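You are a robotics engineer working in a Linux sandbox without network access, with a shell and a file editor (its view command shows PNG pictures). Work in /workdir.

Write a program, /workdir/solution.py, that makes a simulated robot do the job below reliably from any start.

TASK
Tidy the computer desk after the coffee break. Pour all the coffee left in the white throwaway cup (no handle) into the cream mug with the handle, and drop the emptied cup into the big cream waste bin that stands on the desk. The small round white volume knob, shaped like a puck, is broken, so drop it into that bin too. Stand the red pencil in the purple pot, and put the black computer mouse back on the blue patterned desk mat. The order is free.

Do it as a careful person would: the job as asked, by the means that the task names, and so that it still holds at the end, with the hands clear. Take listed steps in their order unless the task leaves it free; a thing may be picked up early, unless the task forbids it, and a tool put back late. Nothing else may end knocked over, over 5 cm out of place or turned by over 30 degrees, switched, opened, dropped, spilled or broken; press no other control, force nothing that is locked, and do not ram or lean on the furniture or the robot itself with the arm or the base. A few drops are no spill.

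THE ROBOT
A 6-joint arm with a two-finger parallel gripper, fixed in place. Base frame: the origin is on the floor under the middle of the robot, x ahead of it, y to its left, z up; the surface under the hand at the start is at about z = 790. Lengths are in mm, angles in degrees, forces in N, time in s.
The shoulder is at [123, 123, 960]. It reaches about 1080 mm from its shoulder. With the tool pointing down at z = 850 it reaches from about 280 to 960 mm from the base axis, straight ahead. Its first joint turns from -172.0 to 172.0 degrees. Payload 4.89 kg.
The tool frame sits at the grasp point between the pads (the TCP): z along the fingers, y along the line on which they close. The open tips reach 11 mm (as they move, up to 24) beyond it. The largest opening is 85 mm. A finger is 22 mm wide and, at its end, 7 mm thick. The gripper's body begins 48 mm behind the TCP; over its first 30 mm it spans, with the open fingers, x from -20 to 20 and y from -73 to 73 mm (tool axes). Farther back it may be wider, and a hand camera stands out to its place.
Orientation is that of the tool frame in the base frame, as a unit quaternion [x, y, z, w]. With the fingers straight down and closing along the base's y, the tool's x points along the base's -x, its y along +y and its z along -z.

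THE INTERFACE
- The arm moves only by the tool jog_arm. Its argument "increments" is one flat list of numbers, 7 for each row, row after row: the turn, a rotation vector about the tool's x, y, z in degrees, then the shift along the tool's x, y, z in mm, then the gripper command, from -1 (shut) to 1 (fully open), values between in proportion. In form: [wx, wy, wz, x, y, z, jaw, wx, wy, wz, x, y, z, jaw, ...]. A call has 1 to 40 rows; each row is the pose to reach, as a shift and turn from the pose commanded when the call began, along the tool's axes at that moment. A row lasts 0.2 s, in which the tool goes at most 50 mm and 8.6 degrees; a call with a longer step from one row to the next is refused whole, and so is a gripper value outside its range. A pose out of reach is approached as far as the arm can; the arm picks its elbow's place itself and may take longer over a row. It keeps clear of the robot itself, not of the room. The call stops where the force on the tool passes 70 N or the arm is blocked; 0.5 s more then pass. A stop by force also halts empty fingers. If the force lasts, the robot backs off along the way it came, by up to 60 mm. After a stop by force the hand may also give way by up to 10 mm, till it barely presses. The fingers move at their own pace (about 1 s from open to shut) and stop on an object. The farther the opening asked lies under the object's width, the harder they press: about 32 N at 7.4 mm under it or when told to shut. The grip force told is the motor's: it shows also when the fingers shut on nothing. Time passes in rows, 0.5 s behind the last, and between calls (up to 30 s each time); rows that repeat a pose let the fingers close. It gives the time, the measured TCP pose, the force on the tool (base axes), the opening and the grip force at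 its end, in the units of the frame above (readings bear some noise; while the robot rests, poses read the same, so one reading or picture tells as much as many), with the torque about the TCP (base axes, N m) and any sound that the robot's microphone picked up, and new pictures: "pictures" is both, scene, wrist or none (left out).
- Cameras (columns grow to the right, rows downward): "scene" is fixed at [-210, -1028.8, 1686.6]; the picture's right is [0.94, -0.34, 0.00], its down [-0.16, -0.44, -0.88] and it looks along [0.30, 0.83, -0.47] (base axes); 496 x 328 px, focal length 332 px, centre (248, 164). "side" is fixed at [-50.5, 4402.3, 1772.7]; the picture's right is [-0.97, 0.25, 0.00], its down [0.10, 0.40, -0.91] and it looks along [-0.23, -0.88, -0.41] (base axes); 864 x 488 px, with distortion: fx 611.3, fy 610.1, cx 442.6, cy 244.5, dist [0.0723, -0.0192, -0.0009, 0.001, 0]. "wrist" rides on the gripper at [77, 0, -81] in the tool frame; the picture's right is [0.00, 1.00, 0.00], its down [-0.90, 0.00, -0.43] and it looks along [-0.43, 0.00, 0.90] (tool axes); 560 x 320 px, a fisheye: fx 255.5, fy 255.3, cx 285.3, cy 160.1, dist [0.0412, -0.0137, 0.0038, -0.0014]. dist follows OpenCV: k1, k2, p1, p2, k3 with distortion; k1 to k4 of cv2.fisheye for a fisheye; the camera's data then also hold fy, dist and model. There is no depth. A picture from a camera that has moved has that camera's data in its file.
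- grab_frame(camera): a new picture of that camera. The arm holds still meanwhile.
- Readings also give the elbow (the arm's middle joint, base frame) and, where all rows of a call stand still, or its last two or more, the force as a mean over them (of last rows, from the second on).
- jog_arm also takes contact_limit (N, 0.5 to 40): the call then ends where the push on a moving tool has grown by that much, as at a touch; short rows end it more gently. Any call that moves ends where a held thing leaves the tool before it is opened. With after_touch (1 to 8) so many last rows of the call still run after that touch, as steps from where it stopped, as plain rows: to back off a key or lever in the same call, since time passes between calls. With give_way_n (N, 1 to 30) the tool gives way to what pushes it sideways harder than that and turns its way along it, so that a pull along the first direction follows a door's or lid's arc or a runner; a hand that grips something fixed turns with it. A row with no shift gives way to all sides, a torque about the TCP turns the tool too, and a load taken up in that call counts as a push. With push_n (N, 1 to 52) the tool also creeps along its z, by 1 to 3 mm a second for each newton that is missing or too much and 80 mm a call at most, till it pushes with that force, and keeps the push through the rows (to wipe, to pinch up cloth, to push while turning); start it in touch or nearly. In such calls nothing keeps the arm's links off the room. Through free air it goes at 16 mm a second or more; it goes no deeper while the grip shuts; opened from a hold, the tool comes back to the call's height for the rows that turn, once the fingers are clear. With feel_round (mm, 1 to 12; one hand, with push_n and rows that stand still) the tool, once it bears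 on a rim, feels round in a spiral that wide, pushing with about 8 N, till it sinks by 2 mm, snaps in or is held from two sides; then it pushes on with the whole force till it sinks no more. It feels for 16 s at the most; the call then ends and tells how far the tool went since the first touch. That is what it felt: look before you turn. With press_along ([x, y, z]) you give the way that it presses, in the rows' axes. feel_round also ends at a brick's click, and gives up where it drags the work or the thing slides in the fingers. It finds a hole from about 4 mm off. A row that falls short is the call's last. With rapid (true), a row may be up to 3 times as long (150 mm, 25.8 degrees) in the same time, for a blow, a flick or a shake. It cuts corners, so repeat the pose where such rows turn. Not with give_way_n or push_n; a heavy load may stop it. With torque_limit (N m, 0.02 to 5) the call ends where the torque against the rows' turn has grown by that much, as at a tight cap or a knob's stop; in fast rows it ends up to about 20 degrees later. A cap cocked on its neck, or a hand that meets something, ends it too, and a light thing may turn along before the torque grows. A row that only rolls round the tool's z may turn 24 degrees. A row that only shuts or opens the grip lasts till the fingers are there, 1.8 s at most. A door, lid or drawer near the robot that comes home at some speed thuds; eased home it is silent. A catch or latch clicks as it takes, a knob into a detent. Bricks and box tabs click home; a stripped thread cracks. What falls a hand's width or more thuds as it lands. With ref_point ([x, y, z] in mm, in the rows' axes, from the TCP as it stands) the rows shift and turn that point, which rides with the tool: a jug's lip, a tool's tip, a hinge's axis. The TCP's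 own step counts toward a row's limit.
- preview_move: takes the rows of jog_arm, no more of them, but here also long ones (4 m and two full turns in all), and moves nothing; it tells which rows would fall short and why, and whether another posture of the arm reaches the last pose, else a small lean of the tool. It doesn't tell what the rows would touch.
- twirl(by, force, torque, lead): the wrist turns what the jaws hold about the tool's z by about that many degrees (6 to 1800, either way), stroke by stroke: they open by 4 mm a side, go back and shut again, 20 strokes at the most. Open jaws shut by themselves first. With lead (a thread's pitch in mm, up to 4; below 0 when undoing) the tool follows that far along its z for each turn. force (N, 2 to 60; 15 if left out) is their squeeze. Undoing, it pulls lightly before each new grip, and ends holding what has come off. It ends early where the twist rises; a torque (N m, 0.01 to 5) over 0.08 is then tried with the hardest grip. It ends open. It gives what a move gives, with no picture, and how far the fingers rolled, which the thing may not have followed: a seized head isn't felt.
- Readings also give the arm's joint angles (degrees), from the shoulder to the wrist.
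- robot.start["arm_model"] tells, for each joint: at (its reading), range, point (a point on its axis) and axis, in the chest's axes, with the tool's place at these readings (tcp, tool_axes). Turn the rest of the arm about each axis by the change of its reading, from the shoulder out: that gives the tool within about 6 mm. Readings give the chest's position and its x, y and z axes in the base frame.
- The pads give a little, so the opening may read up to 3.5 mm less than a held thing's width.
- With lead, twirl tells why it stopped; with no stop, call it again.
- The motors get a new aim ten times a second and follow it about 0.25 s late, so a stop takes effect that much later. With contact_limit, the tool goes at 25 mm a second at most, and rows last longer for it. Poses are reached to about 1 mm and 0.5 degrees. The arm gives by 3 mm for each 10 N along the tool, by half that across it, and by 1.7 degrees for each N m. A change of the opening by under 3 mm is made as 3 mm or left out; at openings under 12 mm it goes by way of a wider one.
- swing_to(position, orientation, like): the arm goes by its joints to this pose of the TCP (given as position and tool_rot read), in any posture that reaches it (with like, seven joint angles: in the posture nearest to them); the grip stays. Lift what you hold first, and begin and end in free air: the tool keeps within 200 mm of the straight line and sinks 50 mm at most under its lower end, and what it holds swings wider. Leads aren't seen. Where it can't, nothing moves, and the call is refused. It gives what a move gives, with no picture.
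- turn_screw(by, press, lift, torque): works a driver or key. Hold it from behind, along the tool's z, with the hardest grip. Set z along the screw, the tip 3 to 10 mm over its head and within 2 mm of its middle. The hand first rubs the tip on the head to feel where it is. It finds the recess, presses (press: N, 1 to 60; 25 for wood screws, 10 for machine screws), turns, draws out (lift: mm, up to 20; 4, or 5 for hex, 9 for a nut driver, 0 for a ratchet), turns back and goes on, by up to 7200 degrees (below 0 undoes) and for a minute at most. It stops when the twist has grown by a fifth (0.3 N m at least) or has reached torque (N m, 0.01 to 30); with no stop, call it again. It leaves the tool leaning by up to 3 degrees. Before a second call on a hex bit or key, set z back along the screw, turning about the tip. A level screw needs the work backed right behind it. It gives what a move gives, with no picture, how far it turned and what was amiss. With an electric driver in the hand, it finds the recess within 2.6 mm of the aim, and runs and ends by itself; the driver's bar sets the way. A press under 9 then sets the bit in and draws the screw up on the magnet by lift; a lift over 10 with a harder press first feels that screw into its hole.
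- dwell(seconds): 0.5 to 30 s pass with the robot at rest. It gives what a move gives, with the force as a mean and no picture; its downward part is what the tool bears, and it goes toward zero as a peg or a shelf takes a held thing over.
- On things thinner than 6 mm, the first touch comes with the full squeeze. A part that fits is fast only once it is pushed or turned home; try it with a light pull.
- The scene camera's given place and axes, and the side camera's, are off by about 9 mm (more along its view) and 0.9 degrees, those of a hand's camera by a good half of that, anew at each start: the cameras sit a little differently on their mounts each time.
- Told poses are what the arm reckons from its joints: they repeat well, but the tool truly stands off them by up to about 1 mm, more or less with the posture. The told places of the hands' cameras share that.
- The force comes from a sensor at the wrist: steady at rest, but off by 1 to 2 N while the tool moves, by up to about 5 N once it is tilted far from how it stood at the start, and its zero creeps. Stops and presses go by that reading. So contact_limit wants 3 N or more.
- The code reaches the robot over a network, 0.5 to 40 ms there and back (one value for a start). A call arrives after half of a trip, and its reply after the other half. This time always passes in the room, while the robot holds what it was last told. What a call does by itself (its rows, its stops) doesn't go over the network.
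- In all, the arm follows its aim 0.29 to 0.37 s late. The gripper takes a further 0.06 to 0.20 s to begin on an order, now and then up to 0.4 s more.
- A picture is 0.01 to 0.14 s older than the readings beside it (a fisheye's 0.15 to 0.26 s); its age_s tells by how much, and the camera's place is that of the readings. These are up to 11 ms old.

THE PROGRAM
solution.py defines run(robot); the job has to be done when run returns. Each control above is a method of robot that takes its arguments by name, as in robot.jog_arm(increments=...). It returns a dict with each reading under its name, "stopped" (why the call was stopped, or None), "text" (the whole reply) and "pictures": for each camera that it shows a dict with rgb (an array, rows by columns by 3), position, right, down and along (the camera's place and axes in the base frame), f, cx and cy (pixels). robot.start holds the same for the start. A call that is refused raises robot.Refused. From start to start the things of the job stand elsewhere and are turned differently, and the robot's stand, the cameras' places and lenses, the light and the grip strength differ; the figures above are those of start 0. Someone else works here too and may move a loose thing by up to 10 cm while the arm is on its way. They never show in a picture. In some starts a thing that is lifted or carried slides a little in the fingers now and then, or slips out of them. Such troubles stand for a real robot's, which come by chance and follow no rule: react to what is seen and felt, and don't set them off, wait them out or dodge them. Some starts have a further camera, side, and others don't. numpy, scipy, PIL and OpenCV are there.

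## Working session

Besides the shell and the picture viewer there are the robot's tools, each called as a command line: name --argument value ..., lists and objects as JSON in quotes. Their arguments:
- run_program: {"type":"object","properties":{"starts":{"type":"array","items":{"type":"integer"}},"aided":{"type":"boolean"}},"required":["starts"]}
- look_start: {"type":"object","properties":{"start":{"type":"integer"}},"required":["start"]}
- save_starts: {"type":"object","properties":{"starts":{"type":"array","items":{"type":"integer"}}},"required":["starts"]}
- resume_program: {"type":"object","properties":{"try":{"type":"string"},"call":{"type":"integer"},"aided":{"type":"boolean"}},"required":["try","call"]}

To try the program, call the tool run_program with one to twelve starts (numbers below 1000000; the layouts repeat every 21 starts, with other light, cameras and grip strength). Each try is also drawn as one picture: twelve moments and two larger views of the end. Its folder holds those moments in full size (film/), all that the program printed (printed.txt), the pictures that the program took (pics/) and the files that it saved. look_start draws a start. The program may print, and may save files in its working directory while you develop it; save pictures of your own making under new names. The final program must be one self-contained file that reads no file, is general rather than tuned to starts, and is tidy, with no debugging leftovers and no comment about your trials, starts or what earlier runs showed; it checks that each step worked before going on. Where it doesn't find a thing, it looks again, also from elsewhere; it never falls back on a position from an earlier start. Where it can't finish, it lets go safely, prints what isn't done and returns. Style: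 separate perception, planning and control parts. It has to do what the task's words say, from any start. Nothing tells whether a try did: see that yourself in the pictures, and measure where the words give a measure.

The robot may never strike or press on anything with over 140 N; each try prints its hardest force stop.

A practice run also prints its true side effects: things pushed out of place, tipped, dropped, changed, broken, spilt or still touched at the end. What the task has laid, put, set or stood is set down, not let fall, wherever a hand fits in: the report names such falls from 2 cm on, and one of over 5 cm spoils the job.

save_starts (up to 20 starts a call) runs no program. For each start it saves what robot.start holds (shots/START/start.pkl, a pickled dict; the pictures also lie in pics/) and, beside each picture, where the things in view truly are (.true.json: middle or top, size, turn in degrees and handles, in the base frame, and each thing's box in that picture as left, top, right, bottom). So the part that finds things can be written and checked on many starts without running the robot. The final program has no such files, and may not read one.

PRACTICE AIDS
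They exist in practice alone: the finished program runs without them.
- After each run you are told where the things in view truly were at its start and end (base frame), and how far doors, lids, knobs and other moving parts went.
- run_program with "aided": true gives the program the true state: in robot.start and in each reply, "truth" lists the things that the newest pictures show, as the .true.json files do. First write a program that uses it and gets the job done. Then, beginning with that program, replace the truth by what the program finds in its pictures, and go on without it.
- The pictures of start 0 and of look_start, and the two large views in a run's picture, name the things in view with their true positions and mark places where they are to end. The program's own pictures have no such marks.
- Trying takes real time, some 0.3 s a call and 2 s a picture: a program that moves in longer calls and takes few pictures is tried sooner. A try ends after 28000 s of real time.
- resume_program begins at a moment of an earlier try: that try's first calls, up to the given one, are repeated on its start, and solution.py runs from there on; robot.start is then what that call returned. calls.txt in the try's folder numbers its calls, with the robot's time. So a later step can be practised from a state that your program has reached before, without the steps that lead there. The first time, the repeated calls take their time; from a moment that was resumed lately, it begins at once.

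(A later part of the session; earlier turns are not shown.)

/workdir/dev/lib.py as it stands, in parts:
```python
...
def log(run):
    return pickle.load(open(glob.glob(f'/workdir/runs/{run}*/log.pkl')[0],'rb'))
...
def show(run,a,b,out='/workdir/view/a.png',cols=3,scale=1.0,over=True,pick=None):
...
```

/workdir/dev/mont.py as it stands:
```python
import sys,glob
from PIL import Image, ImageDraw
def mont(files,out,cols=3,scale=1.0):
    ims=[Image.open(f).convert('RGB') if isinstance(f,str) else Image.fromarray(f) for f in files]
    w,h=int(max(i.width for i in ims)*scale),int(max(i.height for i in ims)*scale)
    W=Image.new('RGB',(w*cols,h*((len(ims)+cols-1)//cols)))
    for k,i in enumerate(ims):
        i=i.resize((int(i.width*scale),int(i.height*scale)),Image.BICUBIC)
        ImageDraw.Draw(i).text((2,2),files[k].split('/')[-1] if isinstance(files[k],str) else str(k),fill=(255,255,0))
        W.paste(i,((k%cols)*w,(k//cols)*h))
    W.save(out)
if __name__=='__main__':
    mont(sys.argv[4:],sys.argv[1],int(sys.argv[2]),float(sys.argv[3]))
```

```bash
cd /workdir; cat parts/30_planning.py parts/40_control.py
```

```text
# --------------------------------------------------------------------------------------------------
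# Planning
# --------------------------------------------------------------------------------------------------

TRAVEL_HEIGHT = 190.0
POUR_TILT = 116.0
COMFORT = 30.0
CHEST = Thing("robot", Block(440, 560, 1130), pose())


@dataclass(frozen=True)
class Hand:
    """The fingers' opening and what they hold; the load's pose is in the tool frame."""
    opening: float = FULL_OPENING
    load: Thing = None

    @cached_property
    def end_balls(self):
        """Balls round the fingers and the load: the parts that are meant to come near the desk."""
        balls = finger_balls(self.opening)
        if self.load:
            own = self.load.shape.balls
            balls = np.r_[balls, np.c_[apply(self.load.pose, own[:, :3]), own[:, 3]]]
        return balls

    def depth(self, axes):
        """How far below the TCP the fingers and the load reach."""
        return (self.end_balls[:, 3] - self.end_balls[:, :3] @ axes[2]).max()

    def placing(self, load_pose):
        """The tool pose that puts the load in a given pose."""
        return load_pose @ np.linalg.inv(self.load.pose)


def line(*stations, step=15.0):
    """Poses along straight lines through the stations."""
    path = [stations[0]]
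    for a, b in zip(stations, stations[1:]):
        distance, angle = gap(a, b)
        shares = np.linspace(0, 1, int(max(distance / step, angle / 5)) + 2)[1:]
        turns = Slerp([0, 1], Rotation.from_matrix([a[:3, :3], b[:3, :3]]))(shares).as_matrix()
        path += [pose(a[:3, 3] + share * (b[:3, 3] - a[:3, 3]), axes) for share, axes in zip(shares, turns)]


@dataclass
class Option:
    """One way of doing something: tool poses from free air inwards, and a price for being awkward."""
    stations: list
    price: float = 0.0


class Planner:
    """Chooses tool poses and paths that the arm can reach and that keep it clear of the room."""

    def __init__(self, kinematics, desk):
        self.arm, self.desk = kinematics, desk

    def zone(self, ahead, left, height):
        shape = Block(ahead[1] - ahead[0], left[1] - left[0], height)
        return Thing("zone", shape, self.desk.mat.pose @ pose([np.mean(ahead), np.mean(left), 0]))

    @cached_property
    def furniture(self):
        """Room that is left to the screen, the shelf, the computer and the side table."""
        back, end = MAT.length / 2, MAT.width / 2
        return [self.zone((back + 120, 900), (-1500, 1500), 600), self.zone((back - 40, 900), (end + 20, 1500), 1200),
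                self.zone((back - 20, 900), (-1500, -840), 550), self.zone((-900, 900), (-1500, -900), 330)]

    @cached_property
    def back_strip(self):
        """The strip behind the mat, on which speakers and other low things stand here and there."""
        return self.zone((MAT.length / 2 + 10, 900), (-1500, 1500), 130)

    def clearance(self, poses, hand, touching=()):
        """The room to spare in each pose; below 0 where it is blocked or out of reach."""
        angles = self.arm.joints(poses)
        reachable = self.arm.comfortable(angles)
        (links, link_radii), (wrists, wrist_radii) = self.arm.link_balls(np.nan_to_num(angles))
        body, ends = hand_balls(hand.opening), hand.end_balls
        carried = np.r_[body, ends][:, :3] @ poses[:, :3, :3].transpose(0, 2, 1) + poses[:, None, :3, 3]
        centres = np.concatenate([links, wrists, carried], 1)
        radii = np.r_[link_radii + 5, wrist_radii + 5, body[:, 3] + 4, ends[:, 3]]
        ignored = (*touching, hand.load and hand.load.name)
        obstacles = [*self.desk.besides(*ignored), *self.desk.clutter, *self.furniture]
        room = [(obstacle.distance(centres) - radii).min(1) for obstacle in obstacles]
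        room.append(2 * (centres[..., 2] - radii - self.desk.mat.top[2])[:, :-len(ends)].min(1))
        room.append(np.maximum(20 + 0.25 * (self.back_strip.distance(centres) - radii).min(1), 1))
        room.append((CHEST.distance(carried) - radii[-carried.shape[1]:]).min(1))
        return np.where(reachable, np.min(room, 0), -np.inf)

    def choose(self, options, hand, touching=(), step=25.0):
        """The options that are clear, the best first. The cheapest are examined first."""
        ranked = []
        for option in sorted(options, key=lambda option: option.price):
            if len(ranked) >= 6 and COMFORT - option.price < sorted(merit for merit, _ in ranked)[-3]:
                break
            if self.clearance(np.array(option.stations), hand, touching).min() > 0:
                room = self.clearance(line(*option.stations, step=step), hand, touching)
                if room.min() > 0:
                    ranked.append((np.minimum(room, COMFORT) @ softmin(room) - option.price, option))
        return [option for _, option in sorted(ranked, key=lambda pair: -pair[0])]

    def aloft(self, at, hand, height=TRAVEL_HEIGHT):
        """A pose raised, if need be, until the fingers and the load are that high above the desk."""
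        return shifted(at, UP * max(DESK_HEIGHT + height + hand.depth(at[:3, :3]) - at[2, 3], 0))

    def swing(self, start, goal):
        """The path on which all joints turn evenly; None if an end is out of reach."""
        ends = self.arm.joints(np.array([start, goal]))
        if np.isnan(ends).any():
            return None
        return self.arm.poses(np.linspace(*ends, int(np.abs(ends[1] - ends[0]).max() / 1.5) + 2))

    def routes(self, start, goal, hand):
        lowest = TRAVEL_HEIGHT if "bin" in self.desk.things else SHAPES["bin"].height + 45
        facing = np.mean([bearing(at[:3, 0]) % 360 for at in (start, goal)])
        hubs = [pose(self.desk.at(-120, left), hand_axes(angle, 10)) for left in (-100, 150) for angle in (facing, 180)]
        for hub, height in product([None, *hubs], lowest + np.array([0, 50, 100, 150])):
            stops = [self.aloft(at, hand, height) for at in (start, hub, goal) if at is not None]
            swings = [self.swing(a, b) for a, b in zip(stops, stops[1:])]
            if all(swing is not None for swing in swings):
                over = np.concatenate(swings)
                if min(at[2, 3] - hand.depth(at[:3, :3]) for at in over[::4]) > DESK_HEIGHT + lowest - 35:
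                    yield np.concatenate([line(start, stops[0]), over, line(stops[-1], goal)])

    def is_free(self, path, hand, margin=15.0):
        """Whether a path keeps a margin, which may shrink towards an end that is in a tight place."""
        room = self.clearance(path, hand)
        needed = [np.clip(room[end], -20, margin) - 3 + 0.1 * np.linalg.norm(path[:, :3, 3] - path[end, :3, 3], axis=1)
                  for end in (0, -1)]
        return (room > np.minimum(np.minimum(*needed), margin)).all()

    def route(self, start, goal, hand):
        """A free path up, over and down; None if there is none."""
        return next((path for path in self.routes(start, goal, hand) if self.is_free(path, hand)), None)

    def turning(self, start, goal):
        """A small price for how far the joints have to turn."""
        ends = self.arm.joints(np.array([start, goal]))
        return 0.03 * np.nan_to_num(np.abs(ends[1] - ends[0]).max(), nan=360)

    def viewpoints(self, start, target, distance, hand, slant=0.0, facing=None):
        """Poses from which the camera sees a point past the fingers and their load, along a line
        `slant` degrees off the vertical."""
        above_centre = 19 if hand.load else 11
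        sight = turn(Y, above_centre - CAMERA_LEAN) @ UP
        options = []
        for angle, off, farther in product(range(0, 360, 15), (0, -15, 15), (0, 50)):
            axes = hand_axes(angle, CAMERA_LEAN - above_centre + slant + off)
            at = pose(target - axes @ ((distance + farther) * sight + CAMERA[:3, 3]), axes)
            price = self.turning(start, at) if facing is None else 0.3 * abs(wrap(angle - facing))
            options.append(Option([at], price + 0.4 * abs(off) + 0.15 * farther))
        return self.choose(options, hand)

    def with_exits(self, at, before, hand, price):
        """A way in from above, and others that come in aslant from the free side."""
        above = self.aloft(before, hand)
        inwards = unit((self.desk.at(-100, 0) - at[:3, 3]) * [1, 1, 0])
        return [Option([shifted(above, aside * inwards), before, at], price + 0.05 * aside) for aside in (0, 70)]

    def top_grasps(self, start, thing, hand):
        """Grasps from above, across the thing's narrow way."""
        if thing.name == "mouse" or not thing.upright:
            along = bearing(thing.pose[:3, 0] if thing.name == "mouse" else thing.axis)
            facings = [(along + back + off, abs(off)) for back in (0, 180) for off in (0, -8, 8)]
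        else:
            facings = [(angle, 0) for angle in range(0, 360, 15)]
        floor, options = self.desk.dropped(thing.middle)[2], []
        for (facing, askew), lean, bank in product(facings, range(-28, 29, 7), (0, -10, 10)):
            axes = hand_axes(facing, lean, bank)
            tips = max(hand.depth(axes), Hand(2 * thing.shape.girth).depth(axes))
            at = pose(np.r_[thing.middle[:2], max(floor + tips + 2.5, thing.middle[2] - 2, thing.top[2] - 22)], axes)
            price = 0.25 * abs(lean) + 0.9 * abs(bank) + 0.7 * askew + self.turning(start, at)
            options += self.with_exits(at, shifted(at, 60 * UP), hand, price)
        return self.choose(options, hand, [thing.name])

    def side_grasps(self, cup, mug, hand):
        """Grasps for pouring: from the side, with the camera looking into the cup."""
        options = []
        for facing, lean in product(range(0, 360, 5), (62, 52)):
            axes = hand_axes(facing, lean)
            at = pose(cup.foot + 52 * UP - 3 * heading(facing), axes)
            price = 0.2 * abs(wrap(facing - bearing(mug.foot - cup.foot))) + 1.2 * (62 - lean)
            options += self.with_exits(at, shifted(at, -60 * axes[:, 2]), hand, price)
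        return self.choose(options, hand, ["cup"])

    def pencil_grasps(self, start, pencil, hand):
        """Slanting grasps near one end, so that the hand can hold the pencil upright afterwards."""
        floor, options = self.desk.dropped(pencil.middle), []
        for way, lean in product((pencil.axis, -pencil.axis), (50, 40, 30)):
            axes = hand_axes(bearing(way), lean)
            corner = floor - 58 * way
            at = pose(corner - axes @ [-FINGER_WIDTH / 2, 0, fingertip(2 * pencil.shape.girth)], axes)
            options += self.with_exits(at, shifted(at, 45 * UP), hand, 0.4 * (50 - lean) + self.turning(start, at))
        return self.choose(options, hand, ["pencil"])

    def pouring(self, mug, hand, facing, tilts):
        """Tool poses that tip the held cup about its lip, which stays over the mug's mouth."""
        shape, poses = hand.load.shape, []
        for tilt in tilts:
            height = 10 + min(shape.height + 5, 27 / np.tan(np.radians(min(tilt + 4, 90))))
            lip = pose(mug.top - 12 * heading(facing) + height * UP, turn(UP, facing) @ turn(Y, tilt))
            poses.append(hand.placing(lip @ pose([-shape.top, 0, -shape.height])))
        return poses

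    def carry_upright(self, start, goal):
        height = max(start[2, 3], goal[2, 3]) + 30
        return line(start, *(shifted(at, (height - at[2, 3]) * UP) for at in (start, goal)), goal)

    def pour_facing(self, start, mug, hand):
        """The direction in which to pour; None if there is no room for it."""
        now, options = bearing((start @ hand.load.pose)[:3, 0]), []
        for off in range(-150, 151, 10):
            poses = self.pouring(mug, hand, now + off, np.linspace(0, POUR_TILT + 10, 10))
            options.append(Option([*self.carry_upright(start, poses[0])[4::4], *poses], 0.1 * abs(off)))
        for option in self.choose(options, hand, ["mug"]):
            return bearing((option.stations[-10] @ hand.load.pose)[:3, 0])
        return None

    def drops(self, start, waste_bin, hand):
        """Ways of holding the load inside the bin's mouth."""
        options = []
        for facing, lean in product(range(0, 360, 15), (0, 15, 30, 45)):
            axes = hand_axes(facing, lean)
            at = pose(waste_bin.top - 20 * UP - axes @ hand.load.middle, axes)
            above = self.aloft(at, hand, waste_bin.shape.height + 45)
            options.append(Option([above, at], 0.1 * abs(lean - 15) + self.turning(start, at)))
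        return self.choose(options, replace(hand, opening=FULL_OPENING))

    def insertion(self, pot, hand, facing, height, short=0.0):
        """The tool pose with the held pencil upright, its tip that high above the pot's foot."""
        tip = pose(pot.foot + height * UP + short * heading(facing), hand_axes(facing))
        return hand.placing(tip @ pose(-hand.load.shape.height * UP))

    def insertions(self, start, pot, hand):
        """Ways into the pot. They begin short of it, where the camera sees all of it."""
        options = []
        for facing in range(0, 360, 10):
            stations = [self.insertion(pot, hand, facing, height, short)
                        for height, short in ((TRAVEL_HEIGHT, 80), (pot.shape.height + 25, 0), (5, 0))]
            options.append(Option(stations, self.turning(start, stations[0])))
        return self.choose(options, hand, ["pot"])

    def set_downs(self, start, hand, grasp):
        """Ways of putting the load on a free part of the mat, as it rested when taken at `grasp`."""
        rested = hand.load.moved(grasp)
        outline = apply(rested.pose, rested.shape.balls[:, :3]) - self.desk.dropped(rested.middle)
        spots = self.desk.dropped(self.desk.grid((-120, 121), (-390, 391), 10)).reshape(-1, 3)
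        square = bearing(self.desk.mat.pose[:3, 0]) - bearing(rested.pose[:3, 0])
        options = []
        for angle in square + np.arange(0, 360, 45):
            centres = spots[:, None] + outline @ turn(UP, angle).T
            room = [obstacle.distance(centres) for obstacle in self.desk.besides(rested.name) + self.desk.clutter]
            room.append(([MAT.length / 2, MAT.width / 2] - np.abs(self.desk.mat.local(centres)[..., :2])).min(-1))
            room = (np.min(room, 0) - rested.shape.balls[:, 3]).min(1)
            prices = (0.02 * np.linalg.norm(spots - rested.middle, axis=1) - np.minimum(room, COMFORT)
                      + COMFORT + 0.05 * abs(wrap(angle - square, 180)))
            for k in [k for k in np.argsort(prices) if room[k] > 12][:200:8]:
                at = pose(spots[k], turn(UP, angle)) @ shifted(grasp, -self.desk.dropped(rested.middle))
                options += self.with_exits(at, shifted(at, 30 * UP), hand, prices[k] + self.turning(start, at))
        return self.choose(options, replace(hand, opening=min(hand.opening + 25, FULL_OPENING)))


def softmin(room):
    """Weights that stress the tightest poses."""
    weights = np.exp(-(room - room.min()) / 8)
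    return weights / weights.sum()


# --------------------------------------------------------------------------------------------------
# Control
# --------------------------------------------------------------------------------------------------

# Paces: the most that a row may shift and turn the tool.
BRISK, LADEN, GENTLE, TIPPING, FEELING = (40, 7.5), (28, 5.5), (12, 3), (8, 2), (1.5, 1)
ROWS_PER_CALL = 40


def paced(path, pace):
    """A path cut into rows, which start and end softly."""
    path = np.concatenate([path, path[-1:]])
    steps = np.array([gap(a, b) for a, b in zip(path, path[1:])])
    effort = np.r_[0, np.cumsum((steps / pace).max(1) + 1e-6)]
    count = int(effort[-1] + 3)
    speeds = np.minimum(np.minimum(np.arange(1, count + 1), np.arange(count, 0, -1)) / 3, 1)
    marks = np.minimum(np.cumsum(speeds) / speeds.sum(), 1) * effort[-1]
    places = np.array([np.interp(marks, effort, path[:, k, 3]) for k in range(3)]).T
    turns = Slerp(effort, Rotation.from_matrix(path[:, :3, :3]))(marks).as_matrix()
    return [pose(place, axes) for place, axes in zip(places, turns)]


class Arm:
    """Moves the tool along paths, works the fingers and takes pictures, and notices what goes wrong."""

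    def __init__(self, robot):
        self.robot, self.reading = robot, robot.start
        self.order = FULL_OPENING
        self.load = None
        self.mount = np.eye(4)

    @property
    def pose(self):
        return pose(self.reading["position"], Rotation.from_quat(self.reading["tool_rot"]).as_matrix())

    @property
    def hand(self):
        return Hand(min(self.reading["width"], FULL_OPENING), self.load)

    @property
    def held(self):
        """The load in the base frame."""
        return self.load.moved(self.pose)

    @property
    def gripping(self):
        return self.reading["width"] > max(self.order + 1, 3) and self.reading["grip_force"] > 2

    def _call(self, rows, **options):
        to_tool, jaw, numbers = np.linalg.inv(self.pose), 2 * self.order / FULL_OPENING - 1, []
        for row in to_tool @ np.array(rows):
            numbers += [*Rotation.from_matrix(row[:3, :3]).as_rotvec(degrees=True), *row[:3, 3], jaw]
        try:
            self.reading = self.robot.jog_arm(increments=[float(number) for number in numbers], **options)
        except self.robot.Refused as refusal:
            raise Trouble(f"a move was refused ({refusal})") from refusal

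    def follow(self, path, pace=BRISK, touch=None):
        """Follows a path. With `touch`, it stops at a push of that many newtons and says so.
        Where it is blocked, it goes back a little along the way it came."""
        rows = np.array(paced(path, pace) + [path[-1]] * 2)
        options = {"contact_limit": touch} if touch else {}
        for part in np.array_split(rows, -(-len(rows) // ROWS_PER_CALL)):
            self._call(part, **options)
            stopped = self.reading["stopped"]
            if self.load and not self.gripping:
                lost, self.load = self.held, None
                raise Dropped(lost)
            if stopped and touch and "blocked" not in stopped:
                return True
            distance, angle = gap(self.pose, part[-1])
            if stopped or distance > 6 or angle > 3:
                reached = np.argmin([sum(gap(self.pose, row)) for row in rows])
                self._call(paced(line(self.pose, *rows[max(reached - 4, 0):reached][::-1], step=5), LADEN)[:ROWS_PER_CALL])
                raise Trouble(f"the arm stopped short ({stopped or 'at a limit of its own'})")
        return False

    def straight(self, goal, pace=GENTLE, touch=None):
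        return self.follow(line(self.pose, goal), pace, touch)

    def set_fingers(self, opening):
        self.order = opening
        self._call([self.pose])
        for _ in range(3):
            before = self.reading["width"]
            if abs(before - opening) < 1:
                break
            self._call([self.pose] * 2)
            if abs(self.reading["width"] - before) < 0.5:
                break

    def pause(self, seconds):
        self._call([self.pose] * round(seconds / 0.2))

    def release(self, opening=FULL_OPENING):
        self.load = None
        self.set_fingers(opening)

    def view(self, pictures=None):
        view = View((pictures or self.robot.grab_frame(camera="wrist")["pictures"])["wrist"], self.hand.opening)
        view.mount = self.mount
        return view
```

```bash
cd /workdir; cat parts/50_job.py; cat dev/hook.py dev/build.py dev/resume.py
```

```text
# --------------------------------------------------------------------------------------------------
# The job
# --------------------------------------------------------------------------------------------------

ATTEMPTS = 4
SURVEY = [((0, 250), 180), ((0, 120), 270), ((0, -130), 180), ((0, -450), 90), ((0, -480), 180)]
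SQUEEZES = {"cup": 58.0}


class Job:
    def __init__(self, robot):
        self.arm = Arm(robot)
        self.kinematics = Kinematics(robot.start)
        self.first_view = self.arm.view(robot.start["pictures"])
        self.desk = self.plan = self.grasp = None
        self.poured = False
        self.litter = 0.0

    # Looking

    def go(self, options):
        """Goes to the first station of the best option that there is a way to."""
        hand = self.arm.hand
        for option in options[:8]:
            path = self.plan.route(self.arm.pose, option.stations[0], hand)
            if path is not None:
                self.arm.follow(path, LADEN if hand.load else BRISK)
                return option.stations
        raise Trouble("there is no free way")

    def look_at(self, target, distance, **how):
        self.go(self.plan.viewpoints(self.arm.pose, target, distance, self.arm.hand, **how))
        return self.arm.view()

    def sweep(self):
        """Pictures of the whole desk."""
        return [self.look_at(self.desk.at(*spot), 430, facing=facing) for spot, facing in SURVEY]

    def find_desk(self):
        start, views = self.arm.pose, [self.first_view]
        mat = find_mat(views)
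        for angle in (-45, 45):
            if mat is None:
                self.arm.straight(pose(start[:3, 3], turn(UP, angle) @ start[:3, :3]), BRISK)
                views.append(self.arm.view())
                mat = find_mat(views)
        if mat is None:
            raise Trouble("the desk mat is not to be seen")
        self.desk = Desk(mat)
        self.plan = Planner(self.kinematics, self.desk)

    def survey(self):
        self.find_desk()
        views = [self.first_view, *self.sweep()]
        self.arm.mount = calibrate(views)
        for view in views:
            view.mount = self.arm.mount
        self.desk.mat = find_mat(views) or self.desk.mat
        for name in SHAPES:
            self.note(name, views)
        if "bin" not in self.desk.things:
            self.search("bin")
        self.desk.clutter = find_clutter(views, self.desk)

    def note(self, name, views, toppled=False):
        """Finds a thing in these views and remembers where it is."""
        thing = find(name, views, self.desk, [self.arm.held] if self.arm.load else [], toppled)
        if thing and name == "mug":
            last = self.desk.things.get(name)
            thing = standing(name, thing.foot, bearing(last.pose[:3, 0])) if last else with_handle(thing, views)
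        if thing:
            self.desk.things[name] = thing
        return thing

    def search(self, name):
        """Looks for a thing round its last place, and then all over the desk from other sides."""
        def spotted(views):
            return self.note(name, views) or (name in ("knob", "cup") and self.note(name, views, toppled=True))

        last = self.desk.things.get(name)
        if last and spotted([self.look_at(last.middle, 330 + last.shape.height / 2, slant=45 if name == "bin" else 15)]):
            return self.desk.things[name]
        views = self.sweep()
        self.desk.things.pop(name, None)
        if spotted(views):
            return self.desk.things[name]
        raise Trouble(f"the {name} is not to be seen")

    def known(self, name):
        return self.desk.things.get(name) or self.search(name)

    def watch(self, name):
        """Looks how the load sits in the fingers now, and where the thing is that it is meant for."""
        view = self.arm.view()
        self.arm.load = (find_in_hand(self.arm.held, view) or self.arm.held).moved(np.linalg.inv(self.arm.pose))
        return self.note(name, [view])

    # Taking and leaving things

    def grasps(self, thing, hand):
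        if thing.name == "pencil":
            return self.plan.pencil_grasps(self.arm.pose, thing, hand)
        if thing.name == "cup" and not self.poured:
            if not thing.upright:
                raise Trouble("the cup has fallen over")
            return self.plan.side_grasps(thing, self.known("mug"), hand)
        return self.plan.top_grasps(self.arm.pose, thing, hand)

    def close_in(self, name):
        """Brings the open fingers round a thing, looking again at each station. Gives the stations,
        or None if the thing turns out to be elsewhere; the hand is then back in free air."""
        thing = self.known(name)
        self.arm.set_fingers(min(2 * thing.shape.girth + 24, FULL_OPENING))
        stations = self.go(self.grasps(thing, self.arm.hand))
        for reached, slack in enumerate((15, 12, 0.08 * self.arm.order + 1)):
            if reached == 1:
                self.arm.straight(stations[1], LADEN)
            bumped = reached == 2 and self.arm.straight(shifted(stations[2], 4 * UP), touch=8)
            seen = self.note(name, [self.arm.view()])
            move = displacement(thing, seen or thing)
            if bumped or not seen or gap(move @ stations[2], stations[2])[0] > slack or gap(move, pose())[1] > 12:
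                self.arm.follow(line(self.arm.pose, *stations[:reached][::-1]), LADEN)
                if not seen:
                    self.search(name)
                return None
            stations, thing = [move @ station for station in stations], seen
        return stations

    def take(self, name):
        """Picks a thing up, unless it is in the hand already. A full cup is only lifted a little."""
        if self.arm.load:
            return
        stations = next(filter(None, (self.close_in(name) for _ in range(5))), None)
        if stations is None:
            raise Trouble(f"the hand did not get round the {name}")
        (above, before, at), thing, opening = stations, self.desk.things[name], self.arm.order
        if self.arm.straight(shifted(at, -4 * UP * (name == "pencil")), FEELING, touch=4):
            self.arm.straight(shifted(self.arm.pose, 0.6 * UP))
        self.arm.set_fingers(SQUEEZES.get(name, 0.0))
        if not self.arm.gripping or abs(self.arm.hand.opening - 2 * thing.shape.girth) > 9:
            self.arm.release(opening)
            self.arm.follow(line(self.arm.pose, before, above), GENTLE)
            raise Trouble(f"the fingers missed the {name}")
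        self.grasp, self.arm.load = self.arm.pose, as_held(thing, self.arm.pose)
        del self.desk.things[name]
        self.arm.straight(shifted(self.grasp, 35 * UP))
        if name != "cup" or self.poured:
            self.arm.follow(line(self.arm.pose, shifted(at, 60 * UP), above), LADEN)

    def set_down(self):
        """Puts the load on a free part of the mat, feeling for the touch, and clears the hand."""
        load = self.arm.load
        above, before, at = self.go(self.plan.set_downs(self.arm.pose, self.arm.hand, self.grasp))
        self.arm.straight(shifted(before, 20 * UP), LADEN)
        if not self.arm.straight(shifted(at, -15 * UP), FEELING, touch=4):
            raise Trouble(f"the {load.name} did not meet the mat")
        self.desk.things[load.name] = load.moved(at)
        self.arm.release(min(self.arm.hand.opening + 25, FULL_OPENING))
        self.arm.follow(line(self.arm.pose, shifted(before, 30 * UP), above), LADEN)

    def throw_away(self, name):
        self.take(name)
        waste_bin = self.search("bin")
        try:
            above, inside = self.go(self.plan.drops(self.arm.pose, waste_bin, self.arm.hand))
            if self.arm.straight(inside, touch=8):
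                self.arm.straight(above)
                raise Trouble(f"the {name} met something on its way into the bin")
            self.arm.release()
            self.arm.straight(above, LADEN)
        except Dropped as dropped:
            print(f"Trouble: {dropped}.")
        before, self.litter = self.litter, litter_area(waste_bin, self.look_at(waste_bin.top, 190))
        print("LITTER", before, self.litter)
        if self.litter < before + 400 and self.note(name, self.sweep(), toppled=True):
            raise Trouble(f"the {name} missed the bin")

    # The steps

    def bin_knob(self):
        self.throw_away("knob")

    def pour_coffee(self):
        self.take("cup")
        self.watch("mug")
        facing = self.plan.pour_facing(self.arm.pose, self.known("mug"), self.arm.hand)
        if facing is None:
            raise Trouble("there is no room for pouring")

        def tipping(first, last):
            tilts = np.linspace(first, last, int(abs(last - first) / 3) + 1)
            return self.plan.pouring(self.desk.things["mug"], self.arm.hand, facing, tilts)

        self.arm.follow(self.plan.carry_upright(self.arm.pose, tipping(0, 0)[0]), GENTLE)
        for low, high in ((0, 25), (25, 45), (45, 70), (70, POUR_TILT)):
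            if low:
                self.watch("mug")
            self.arm.follow(line(self.arm.pose, *tipping(low, high)), TIPPING)
        self.arm.pause(2)
        self.arm.follow(line(self.arm.pose, *tipping(POUR_TILT, 30)), LADEN)
        print("COFFEE", holds_coffee(self.arm.held, self.arm.view()))
        self.poured = True

    def bin_cup(self):
        if not self.poured:
            raise Trouble("the cup is not empty")
        self.throw_away("cup")

    def stand_pencil(self):
        self.take("pencil")
        self.watch("pot")
        stations = self.go(self.plan.insertions(self.arm.pose, self.known("pot"), self.arm.hand))
        facing = bearing((stations[0] @ self.arm.load.pose)[:3, 0])

        def tip_at(height):
            return self.plan.insertion(self.desk.things["pot"], self.arm.hand, facing, height)

        for _ in range(2):
            self.watch("pot")
            self.arm.straight(tip_at(SHAPES["pot"].height + 25))
        if self.arm.straight(tip_at(30), touch=4):
            self.arm.straight(tip_at(TRAVEL_HEIGHT))
            raise Trouble("the pencil met something on its way into the pot")
        self.arm.straight(tip_at(-8), FEELING, touch=3.5)
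        self.arm.release(24)
        self.arm.straight(shifted(self.arm.pose, 15 * UP - 70 * self.arm.pose[:3, 2]))
        pot = self.desk.things["pot"]
        print("PENCIL", pencil_in_pot(pot, self.look_at(pot.top, 240, slant=35)))

    def return_mouse(self):
        self.take("mouse")
        self.set_down()
        print("MOUSE", self.note("mouse", [self.arm.view()]))

    def recover(self, trouble):
        """After a slip, the thing is looked for first under the place where it was lost."""
        if isinstance(trouble, Dropped):
            lost = trouble.thing
            self.arm.release(min(2 * lost.shape.girth + 24, FULL_OPENING))
            self.desk.things[lost.name] = standing(lost.name, self.desk.dropped(lost.middle))
            self.search(lost.name)

    def attempt(self, step):
        trouble = None
        for _ in range(ATTEMPTS):
            try:
                self.recover(trouble)
                step()
                return True
            except Trouble as new_trouble:
                print(f"Trouble: {new_trouble}.")
                trouble = new_trouble
        return False

    def do(self):
        self.survey()
        for step in (self.bin_knob, self.pour_coffee, self.bin_cup, self.stand_pencil, self.return_mouse):
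            self.attempt(step)


def run(robot):
    Job(robot).do()


# ======== DEV HOOK ========
import pickle as _pickle, signal as _signal, time as _time, traceback as _tb, sys as _sys
_TN={'mixing cup':'cup','mug':'mug','volume knob':'knob','pencil':'pencil','printed pot':'pot','computer mouse':'mouse','cream waste bin':'bin','desk mat':'mat'}
_K={}; _LOG=[]; _T0=_time.time(); _J=[None]
def _upd(r):
    for t in r.get('truth',[]):
        n=_TN.get(t['name'])
        if n:
            c=np.array(t.get('centre',t.get('top')),float)
            if n in('pot','bin') and 'top' not in t: continue
            if n=='mug': c=c-19*heading(t['yaw'])
            o=_K.get(n); job=_J[0]; held=job and job.arm.load and job.arm.load.name==n
            if held:
                rel=apply(np.linalg.inv(job.arm.pose),c)
                if np.linalg.norm(rel-job.arm.load.middle)>(7 if n in('pencil','cup') else 4) or _VERBOSE: print(f"      held {n}: true-believed in tool {np.round(rel-job.arm.load.middle,1)} tilt {t.get('tilt',0)} believed {np.degrees(np.arccos((job.arm.pose@job.arm.load.pose)[2,2])):.0f}")
            elif o is not None and np.linalg.norm(c-o['c'])>3: print(f"      TRUE {n} moved by {np.round(c-o['c'])} tilt {t.get('tilt',0)}")
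            _K[n]=dict(t,c=c)
class _Robot:
    def __init__(s,r): s.r=r; s.start=r.start; s.Refused=r.Refused; s.n=0; _LOG.append(r.start); _upd(r.start)
    def jog_arm(s,**k):
        if _time.time()-_T0>2400: raise SystemError('watchdog')
        r=s.r.jog_arm(**k); _LOG.append(r); s.n+=1
        if r['stopped'] or r.get('heard'): print(f"   #{s.n} t{r['time_s']} {np.round(r['position'])} w{r['width']} g{r['grip_force']} F{r['wrist_force']} STOP {(r['stopped'] or '')[:60]} {r.get('heard') or ''}")
        return r
    def grab_frame(s,**k):
        r=s.r.grab_frame(**k); s.n+=1; job=_J[0]
        r['dev']=dict(n=s.n,pose=job.arm.pose,mount=job.arm.mount,load=job.arm.load and (job.arm.load.name,job.arm.load.pose),things={n:t.pose for n,t in job.desk.things.items()} if job.desk else {},mat=job.desk and job.desk.mat.pose,clutter=[(c.shape.length,c.shape.width,c.shape.height,c.pose) for c in job.desk.clutter] if job.desk else [],order=job.arm.order,grasp=job.grasp,poured=job.poured,litter=job.litter,caller=[f.name for f in _tb.extract_stack()[-7:-2]])
        _LOG.append(r); _upd(r); return r
    def __getattr__(s,a): return getattr(s.r,a)
_find=find
def find(name,views,*a,**k):
    t0=_time.time(); th=_find(name,views,*a,**k); t=_K.get(name)
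    e='' if not(th and t) else f"err {np.round((th.middle-t['c'])[:2],1)}"
    if th is None or not t or len(views)>1 or np.linalg.norm((th.middle-t['c'])[:2])>(9 if name in('pencil','bin') else 4) or _VERBOSE:
        print(f"   find {name} #{len(_LOG)-1} {len(views)}v -> {th and np.round(th.middle)} {e} {_time.time()-t0:.1f}s")
    return th
_VERBOSE=False
def _wrap(cls,name,show=False):
    f=getattr(cls,name)
    def g(self,*a,**k):
        t0=_time.time()
        if cls is Job: print(f"{name}{a if a and isinstance(a[0],str) else ''} #{len(_LOG)-1} t{self.arm.reading['time_s']} real {_time.time()-_T0:.0f}")
        r=f(self,*a,**k)
        if show: print(f"   {name} -> {r if not isinstance(r,list) else len(r)} {_time.time()-t0:.1f}s")
        return r
    setattr(cls,name,g)
for _n in ('survey','take','search','set_down','throw_away','pour_coffee','stand_pencil'): _wrap(Job,_n)
def run(robot):
    def alarm(*a): raise SystemError('watchdog')
    try: _signal.signal(_signal.SIGALRM,alarm); _signal.alarm(2700)
    except Exception as e: print('no alarm',e)
    job=MAKE(_Robot(robot)); _J[0]=job
    try: MAIN(job)
    except Exception: _tb.print_exc(file=_sys.stdout)
    finally:
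        print('end t',job.arm.reading['time_s'],'calls',len(_LOG),'real',round(_time.time()-_T0))
        _pickle.dump(_LOG,open('log.pkl','wb'))
def MAKE(r): return Job(r)
def MAIN(job): job.do()
import glob,sys
s=''.join(open(f).read() for f in sorted(glob.glob('/workdir/parts/*.py')))
if len(sys.argv)>1:
    s+=open('/workdir/dev/hook.py').read()
    for f in sys.argv[2:]: s+=open(f).read()
compile(s,'solution.py','exec'); open('/workdir/solution.py','w').write(s); print(len(s.splitlines()),'lines')
# usage: resume.py RUN INDEX main.py  -> builds solution.py that goes on from call INDEX-1
from lib import *
import base64,subprocess
L=log(sys.argv[1]); i=int(sys.argv[2]); d=dict(L[i]['dev']); d['start']={k:L[0][k] for k in('arm_model','chest position')}
def plain(x):
    if isinstance(x,dict): return {k:plain(v) for k,v in x.items()}
    if isinstance(x,(list,tuple)): return [plain(v) for v in x]
    return x.tolist() if hasattr(x,'tolist') else x
open('/tmp/res.py','w').write(f'''
def MAKE(r):
    d={plain(d)!r}
    A=lambda x: None if x is None else np.array(x)
    j=Job.__new__(Job); j.arm=Arm(r); j.kinematics=Kinematics(d['start']); j.arm.mount=A(d['mount']); j.arm.order=d.get('order',58.)
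    j.desk=Desk(Thing('mat',MAT,A(d['mat'])),{{n:Thing(n,SHAPES[n],A(p)) for n,p in d['things'].items()}},[Thing('clutter',Block(*c[:3]),A(c[3])) for c in d.get('clutter',[])])
    j.plan=Planner(j.kinematics,j.desk); j.grasp=A(d.get('grasp')); j.poured=d.get('poured',False); j.litter=d.get('litter',0)
    if d['load']: j.arm.load=Thing(d['load'][0],SHAPES[d['load'][0]],A(d['load'][1]))
    return j
''')
subprocess.run(['python3','/workdir/dev/build.py','dev','/tmp/res.py',sys.argv[3]]); print('resume at call',i-1)
```

```bash
cd /workdir/dev; cat ../runs/014_start4/printed.txt | tail -20; python3 -c "
from lib import *
show('014',0,99,over=False,cols=2,scale=1.4)"
```

```text
      held cup: true-believed in tool [10.1  0.2  0.7] tilt 108 believed 116
      held cup: true-believed in tool [9.8 0.  0.7] tilt 26 believed 30
      held cup: true-believed in tool [9.4 0.1 0.7] tilt 37 believed 41
end t 127.7 calls 8 real 174
```

View /workdir/view/a.png

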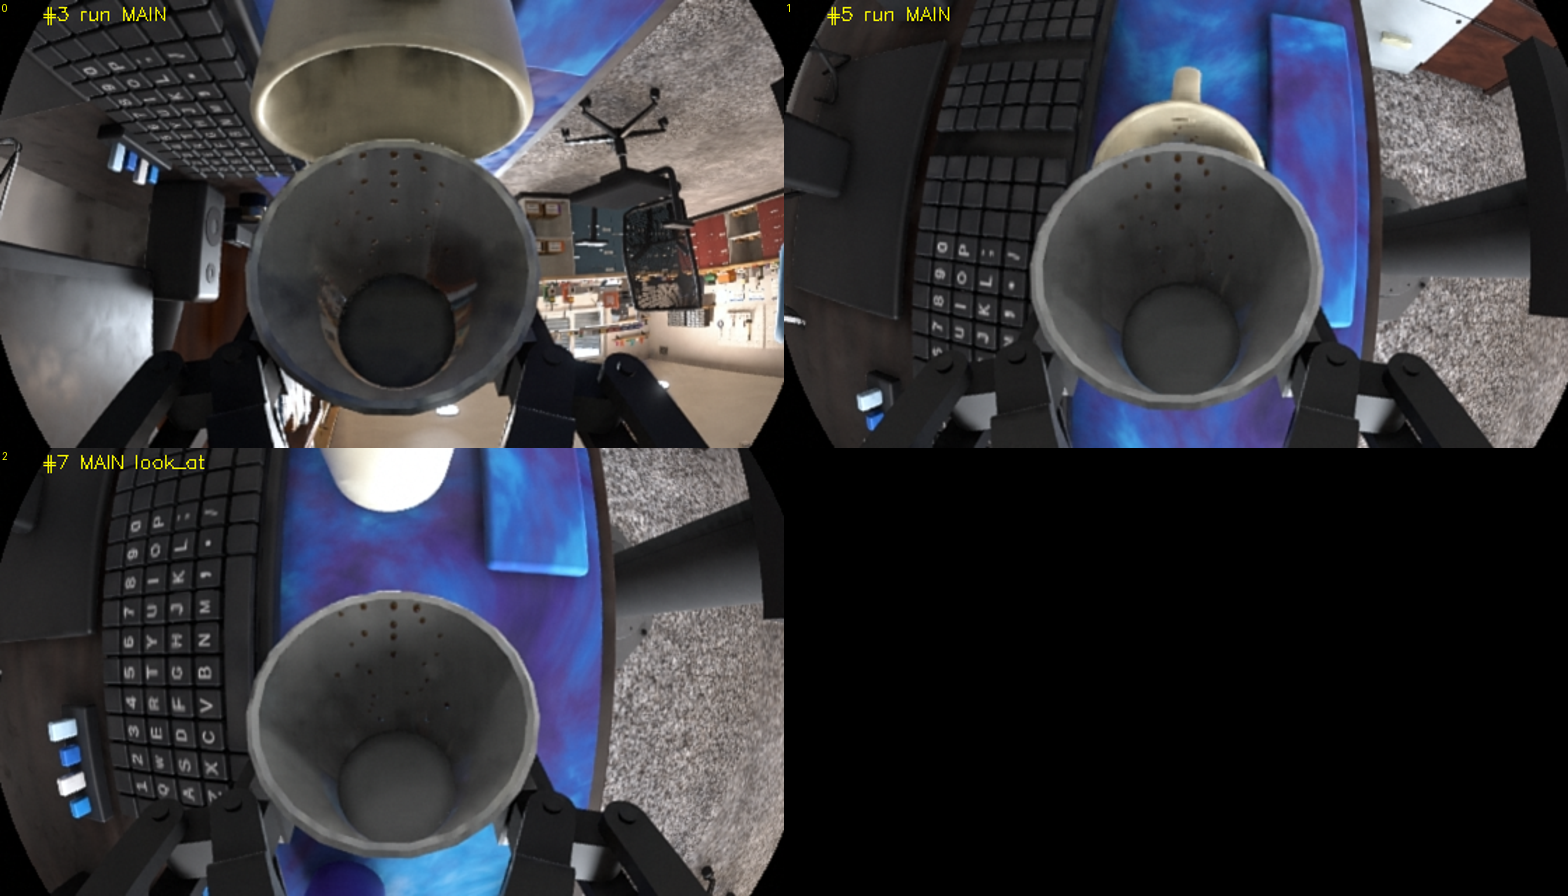

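```bash
cd /workdir/dev; cat ../runs/013_start4/printed.txt | cut -c1-170; python3 -c "
from lib import *
L=log('013')
idx=[i for i,l in enumerate(L) if 'dev' in l and l['dev']['load'] and l['dev']['load'][0]=='cup']
print(idx)
show('013',0,99,pick=idx,cols=3,scale=1.0)"
```

```text
survey #0 t0.0 real 0
      TRUE pot moved by [ 0.  0. 56.] tilt 0
      TRUE pot moved by [  0.   0. -56.] tilt 0
      TRUE pot moved by [ 0.  0. 56.] tilt 0
      TRUE pot moved by [  0.   0. -56.] tilt 0
      TRUE pot moved by [ 0.  0. 56.] tilt 0
      TRUE pot moved by [  0.   0. -56.] tilt 0
   find bin #10 6v -> [ 525. -532.  908.] err [-1.2  1.5] 0.5s
   find mug #10 6v -> [589.  50. 840.] err [-1.  -0.7] 1.0s
   find cup #10 6v -> [529. 211. 833.] err [-1.2  0.6] 0.9s
   find pot #10 6v -> [621. 349. 853.] err [ 1.1 -0.9] 1.0s
   find knob #10 6v -> [609. 532. 806.] err [-0.8  2.2] 0.9s
   find pencil #10 6v -> [500. 425. 797.] err [-0.3 -5.4] 0.2s
   find mouse #10 6v -> [ 685. -308.  809.] err [-1.3  0.7] 7.0s
recover #10 t20.4 real 38
throw_away('knob',) #10 t20.4 real 38
take('knob',) #10 t20.4 real 38
      TRUE pot moved by [ 0.  0. 56.] tilt 0
      TRUE pot moved by [  0.   0. -56.] tilt 0
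      TRUE pot moved by [ 0.  0. 56.] tilt 0
      TRUE pot moved by [  0.   0. -56.] tilt 0
      TRUE pot moved by [ 0.  0. 56.] tilt 0
search('bin',) #22 t58.3 real 80
      held knob: true-believed in tool [-0.5 -0.3  0.3] tilt 52 believed 52
      TRUE pot moved by [  0.   0. -56.] tilt 0
   #27 t76.0 [ 527. -530. 1016.] w85.3 g0.0 F[0.1, -0.2, 0.9] STOP None thud
      TRUE bin moved by [  -2.   -1. -115.] tilt 0
      TRUE knob moved by [-160. -217. -290.] tilt 90
      TRUE bin moved by [  0.   0. 115.] tilt 0
LITTER 0.0 1260.0
recover #30 t80.1 real 112
pour_coffee #30 t80.1 real 112
take('cup',) #30 t80.1 real 112
      TRUE pot moved by [ 0.  0. 56.] tilt 0
      TRUE pot moved by [  0.   0. -56.] tilt 0
      TRUE pot moved by [ 0.  0. 56.] tilt 0
      TRUE pot moved by [  0.   0. -56.] tilt 0
      TRUE pot moved by [ 0.  0. 56.] tilt 0
      held cup: true-believed in tool [0.6 0.8 0.8] tilt 0 believed 0
      TRUE pot moved by [  0.   0. -56.] tilt 0
      TRUE pot moved by [ 0.  0. 56.] tilt 0
      held cup: true-believed in tool [ 1.9 -0.6 -1.2] tilt 25 believed 25
      TRUE bin moved by [   0.    0. -115.] tilt 0
      TRUE pot moved by [  0.   0. -56.] tilt 0
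      TRUE pot moved by [ 0.  0. 56.] tilt 0
      held cup: true-believed in tool [6.3 1.2 1.3] tilt 41 believed 45
      TRUE pot moved by [  0.   0. -56.] tilt 0
      TRUE pot moved by [ 0.  0. 56.] tilt 0
      held cup: true-believed in tool [ 1.8 -0.  -0.5] tilt 68 believed 70
      TRUE pot moved by [  0.   0. -56.] tilt 0
      TRUE pot moved by [ 0.  0. 56.] tilt 0
      held cup: true-believed in tool [ 4.3  0.6 -1. ] tilt 28 believed 30
      TRUE pot moved by [  0.   0. -56.] tilt 0
      TRUE pot moved by [ 0.  0. 56.] tilt 0
COFFEE 0.64057106
recover #53 t133.0 real 219
throw_away('cup',) #53 t133.0 real 219
take('cup',) #53 t133.0 real 219
search('bin',) #53 t133.0 real 219
      held cup: true-believed in tool [ 4.5  0.4 -1.4] tilt 4 believed 7
      TRUE pot moved by [  0.   0. -56.] tilt 0
      TRUE bin moved by [  0.   0. 115.] tilt 0
   #58 t149.2 [ 522. -532. 1019.] w85.3 g0.0 F[-0.4, -0.6, 0.8] STOP None thud
      TRUE cup moved by [ -53. -272. -273.] tilt 0
      TRUE bin moved by [   0.   -1. -115.] tilt 0
      TRUE knob moved by [-2.  9.  0.] tilt 90
      TRUE bin moved by [  0.   0. 115.] tilt 0
LITTER 1260.0 6057.0
recover #61 t153.7 real 253
stand_pencil #61 t153.7 real 253
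take('pencil',) #61 t153.7 real 253
      TRUE pot moved by [ 0.  0. 56.] tilt 0
      TRUE bin moved by [   0.    0. -115.] tilt 0
      TRUE pot moved by [  0.   0. -56.] tilt 0
      TRUE pot moved by [ 0.  0. 56.] tilt 0
      TRUE pot moved by [  0.   0. -56.] tilt 0
      TRUE pot moved by [ 0.  0. 56.] tilt 0
   #69 t170.1 [500. 495. 816.] w31.3 g0.0 F[-1.9, 2.0, 1.1] STOP stopped in row 8: the force on the tool changed by as much as was asked; the commanded pose now lies on t
   #74 t178.3 [500. 495. 984.] w0.0 g25.0 F[-2.1, 2.2, 0.1] STOP stopped in row 7: the held thing left the tool; the commanded pose is now the measured one thud
Trouble: the pencil slipped out of the fingers.
recover #74 t178.3 real 289
search('pencil',) #75 t179.8 real 291
      TRUE pot moved by [  0.   0. -56.] tilt 0
      TRUE pot moved by [ 0.  0. 56.] tilt 0
stand_pencil #77 t182.5 real 295
take('pencil',) #77 t182.5 real 295
      TRUE pot moved by [  0.   0. -56.] tilt 0
      TRUE pot moved by [ 0.  0. 56.] tilt 0
      TRUE pot moved by [  0.   0. -56.] tilt 0
      TRUE pot moved by [ 0.  0. 56.] tilt 0
      TRUE pot moved by [  0.   0. -56.] tilt 0
      TRUE pot moved by [ 0.  0. 56.] tilt 0
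   #85 t193.6 [499. 496. 816.] w32.0 g0.0 F[-2.1, 2.5, 1.0] STOP stopped in row 8: the force on the tool changed by as much as was asked; the commanded pose now lies on t
      held pencil: true-believed in tool [-2.7 -0.2 -2.9] tilt 34 believed 90
      TRUE pot moved by [  0.   0. -56.] tilt 0
      TRUE pot moved by [ 0.  0. 56.] tilt 0
      held pencil: true-believed in tool [-2.  -0.1 -3.4] tilt 90 believed 180
      TRUE pot moved by [  0.   0. -56.] tilt 0
      TRUE pot moved by [ 0.  0. 56.] tilt 0
   find pot #93 1v -> None  0.1s
      held pencil: true-believed in tool [-2.7  0.9 -4.8] tilt 91 believed 180
      TRUE pot moved by [  0.   0. -56.] tilt 0
      TRUE pot moved by [ 0.  0. 56.] tilt 0
   #98 t225.2 [620. 323. 948.] w6.8 g30.9 F[2.3, -0.2, 0.3] STOP stopped in row 26: the force on the tool changed by as much as was asked; the commanded pose now lies on 
      TRUE pencil moved by [  -1.   18. -150.] tilt 75
      TRUE pot moved by [  0.   0. -56.] tilt 0
      TRUE pot moved by [ 0.  0. 56.] tilt 0
PENCIL Thing(name='pencil', shape=Cone(foot=3.7, top=3.7, height=174, band=()), pose=array([[ 9.93526421e-01,  1.28134168e-02, -1.12876333e-01,
         6.31100273e+02],
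       [ 1.28134167e-02,  9.74637885e-01,  2.23420700e-01,
         3.46739862e+02],
       [ 1.12876333e-01, -2.23420700e-01,  9.68164306e-01,
         7.97000000e+02],
       [ 0.00000000e+00,  0.00000000e+00,  0.00000000e+00,
         1.00000000e+00]]))
recover #102 t234.8 real 378
take('mouse',) #102 t234.8 real 378
      TRUE pot moved by [  0.   0. -56.] tilt 0
      TRUE bin moved by [  0.   0. 115.] tilt 0
set_down #114 t259.5 real 410
   #118 t276.7 [535. 220. 814.] w65.9 g31.7 F[-0.3, 0.0, -0.1] STOP stopped in row 14: the force on the tool changed by as much as was asked; the commanded pose now lies 
      TRUE mouse moved by [-151.  529.    3.] tilt 0
      TRUE pot moved by [ 0.  0. 56.] tilt 0
MOUSE Thing(name='mouse', shape=Egg(length=116, width=66, height=38), pose=array([[-9.99437770e-01, -3.35282530e-02,  4.53662392e-17,
         5.34189817e+02],
       [ 3.35282530e-02, -9.99437770e-01,  4.19221856e-18,
         2.18691386e+02],
       [-5.28107470e-17, -6.82715719e-18,  1.00000000e+00,
         7.92999805e+02],
       [ 0.00000000e+00,  0.00000000e+00,  0.00000000e+00,
         1.00000000e+00]]))
end t 280.9 calls 122 real 448
[42, 45, 47, 49, 53, 55]
```

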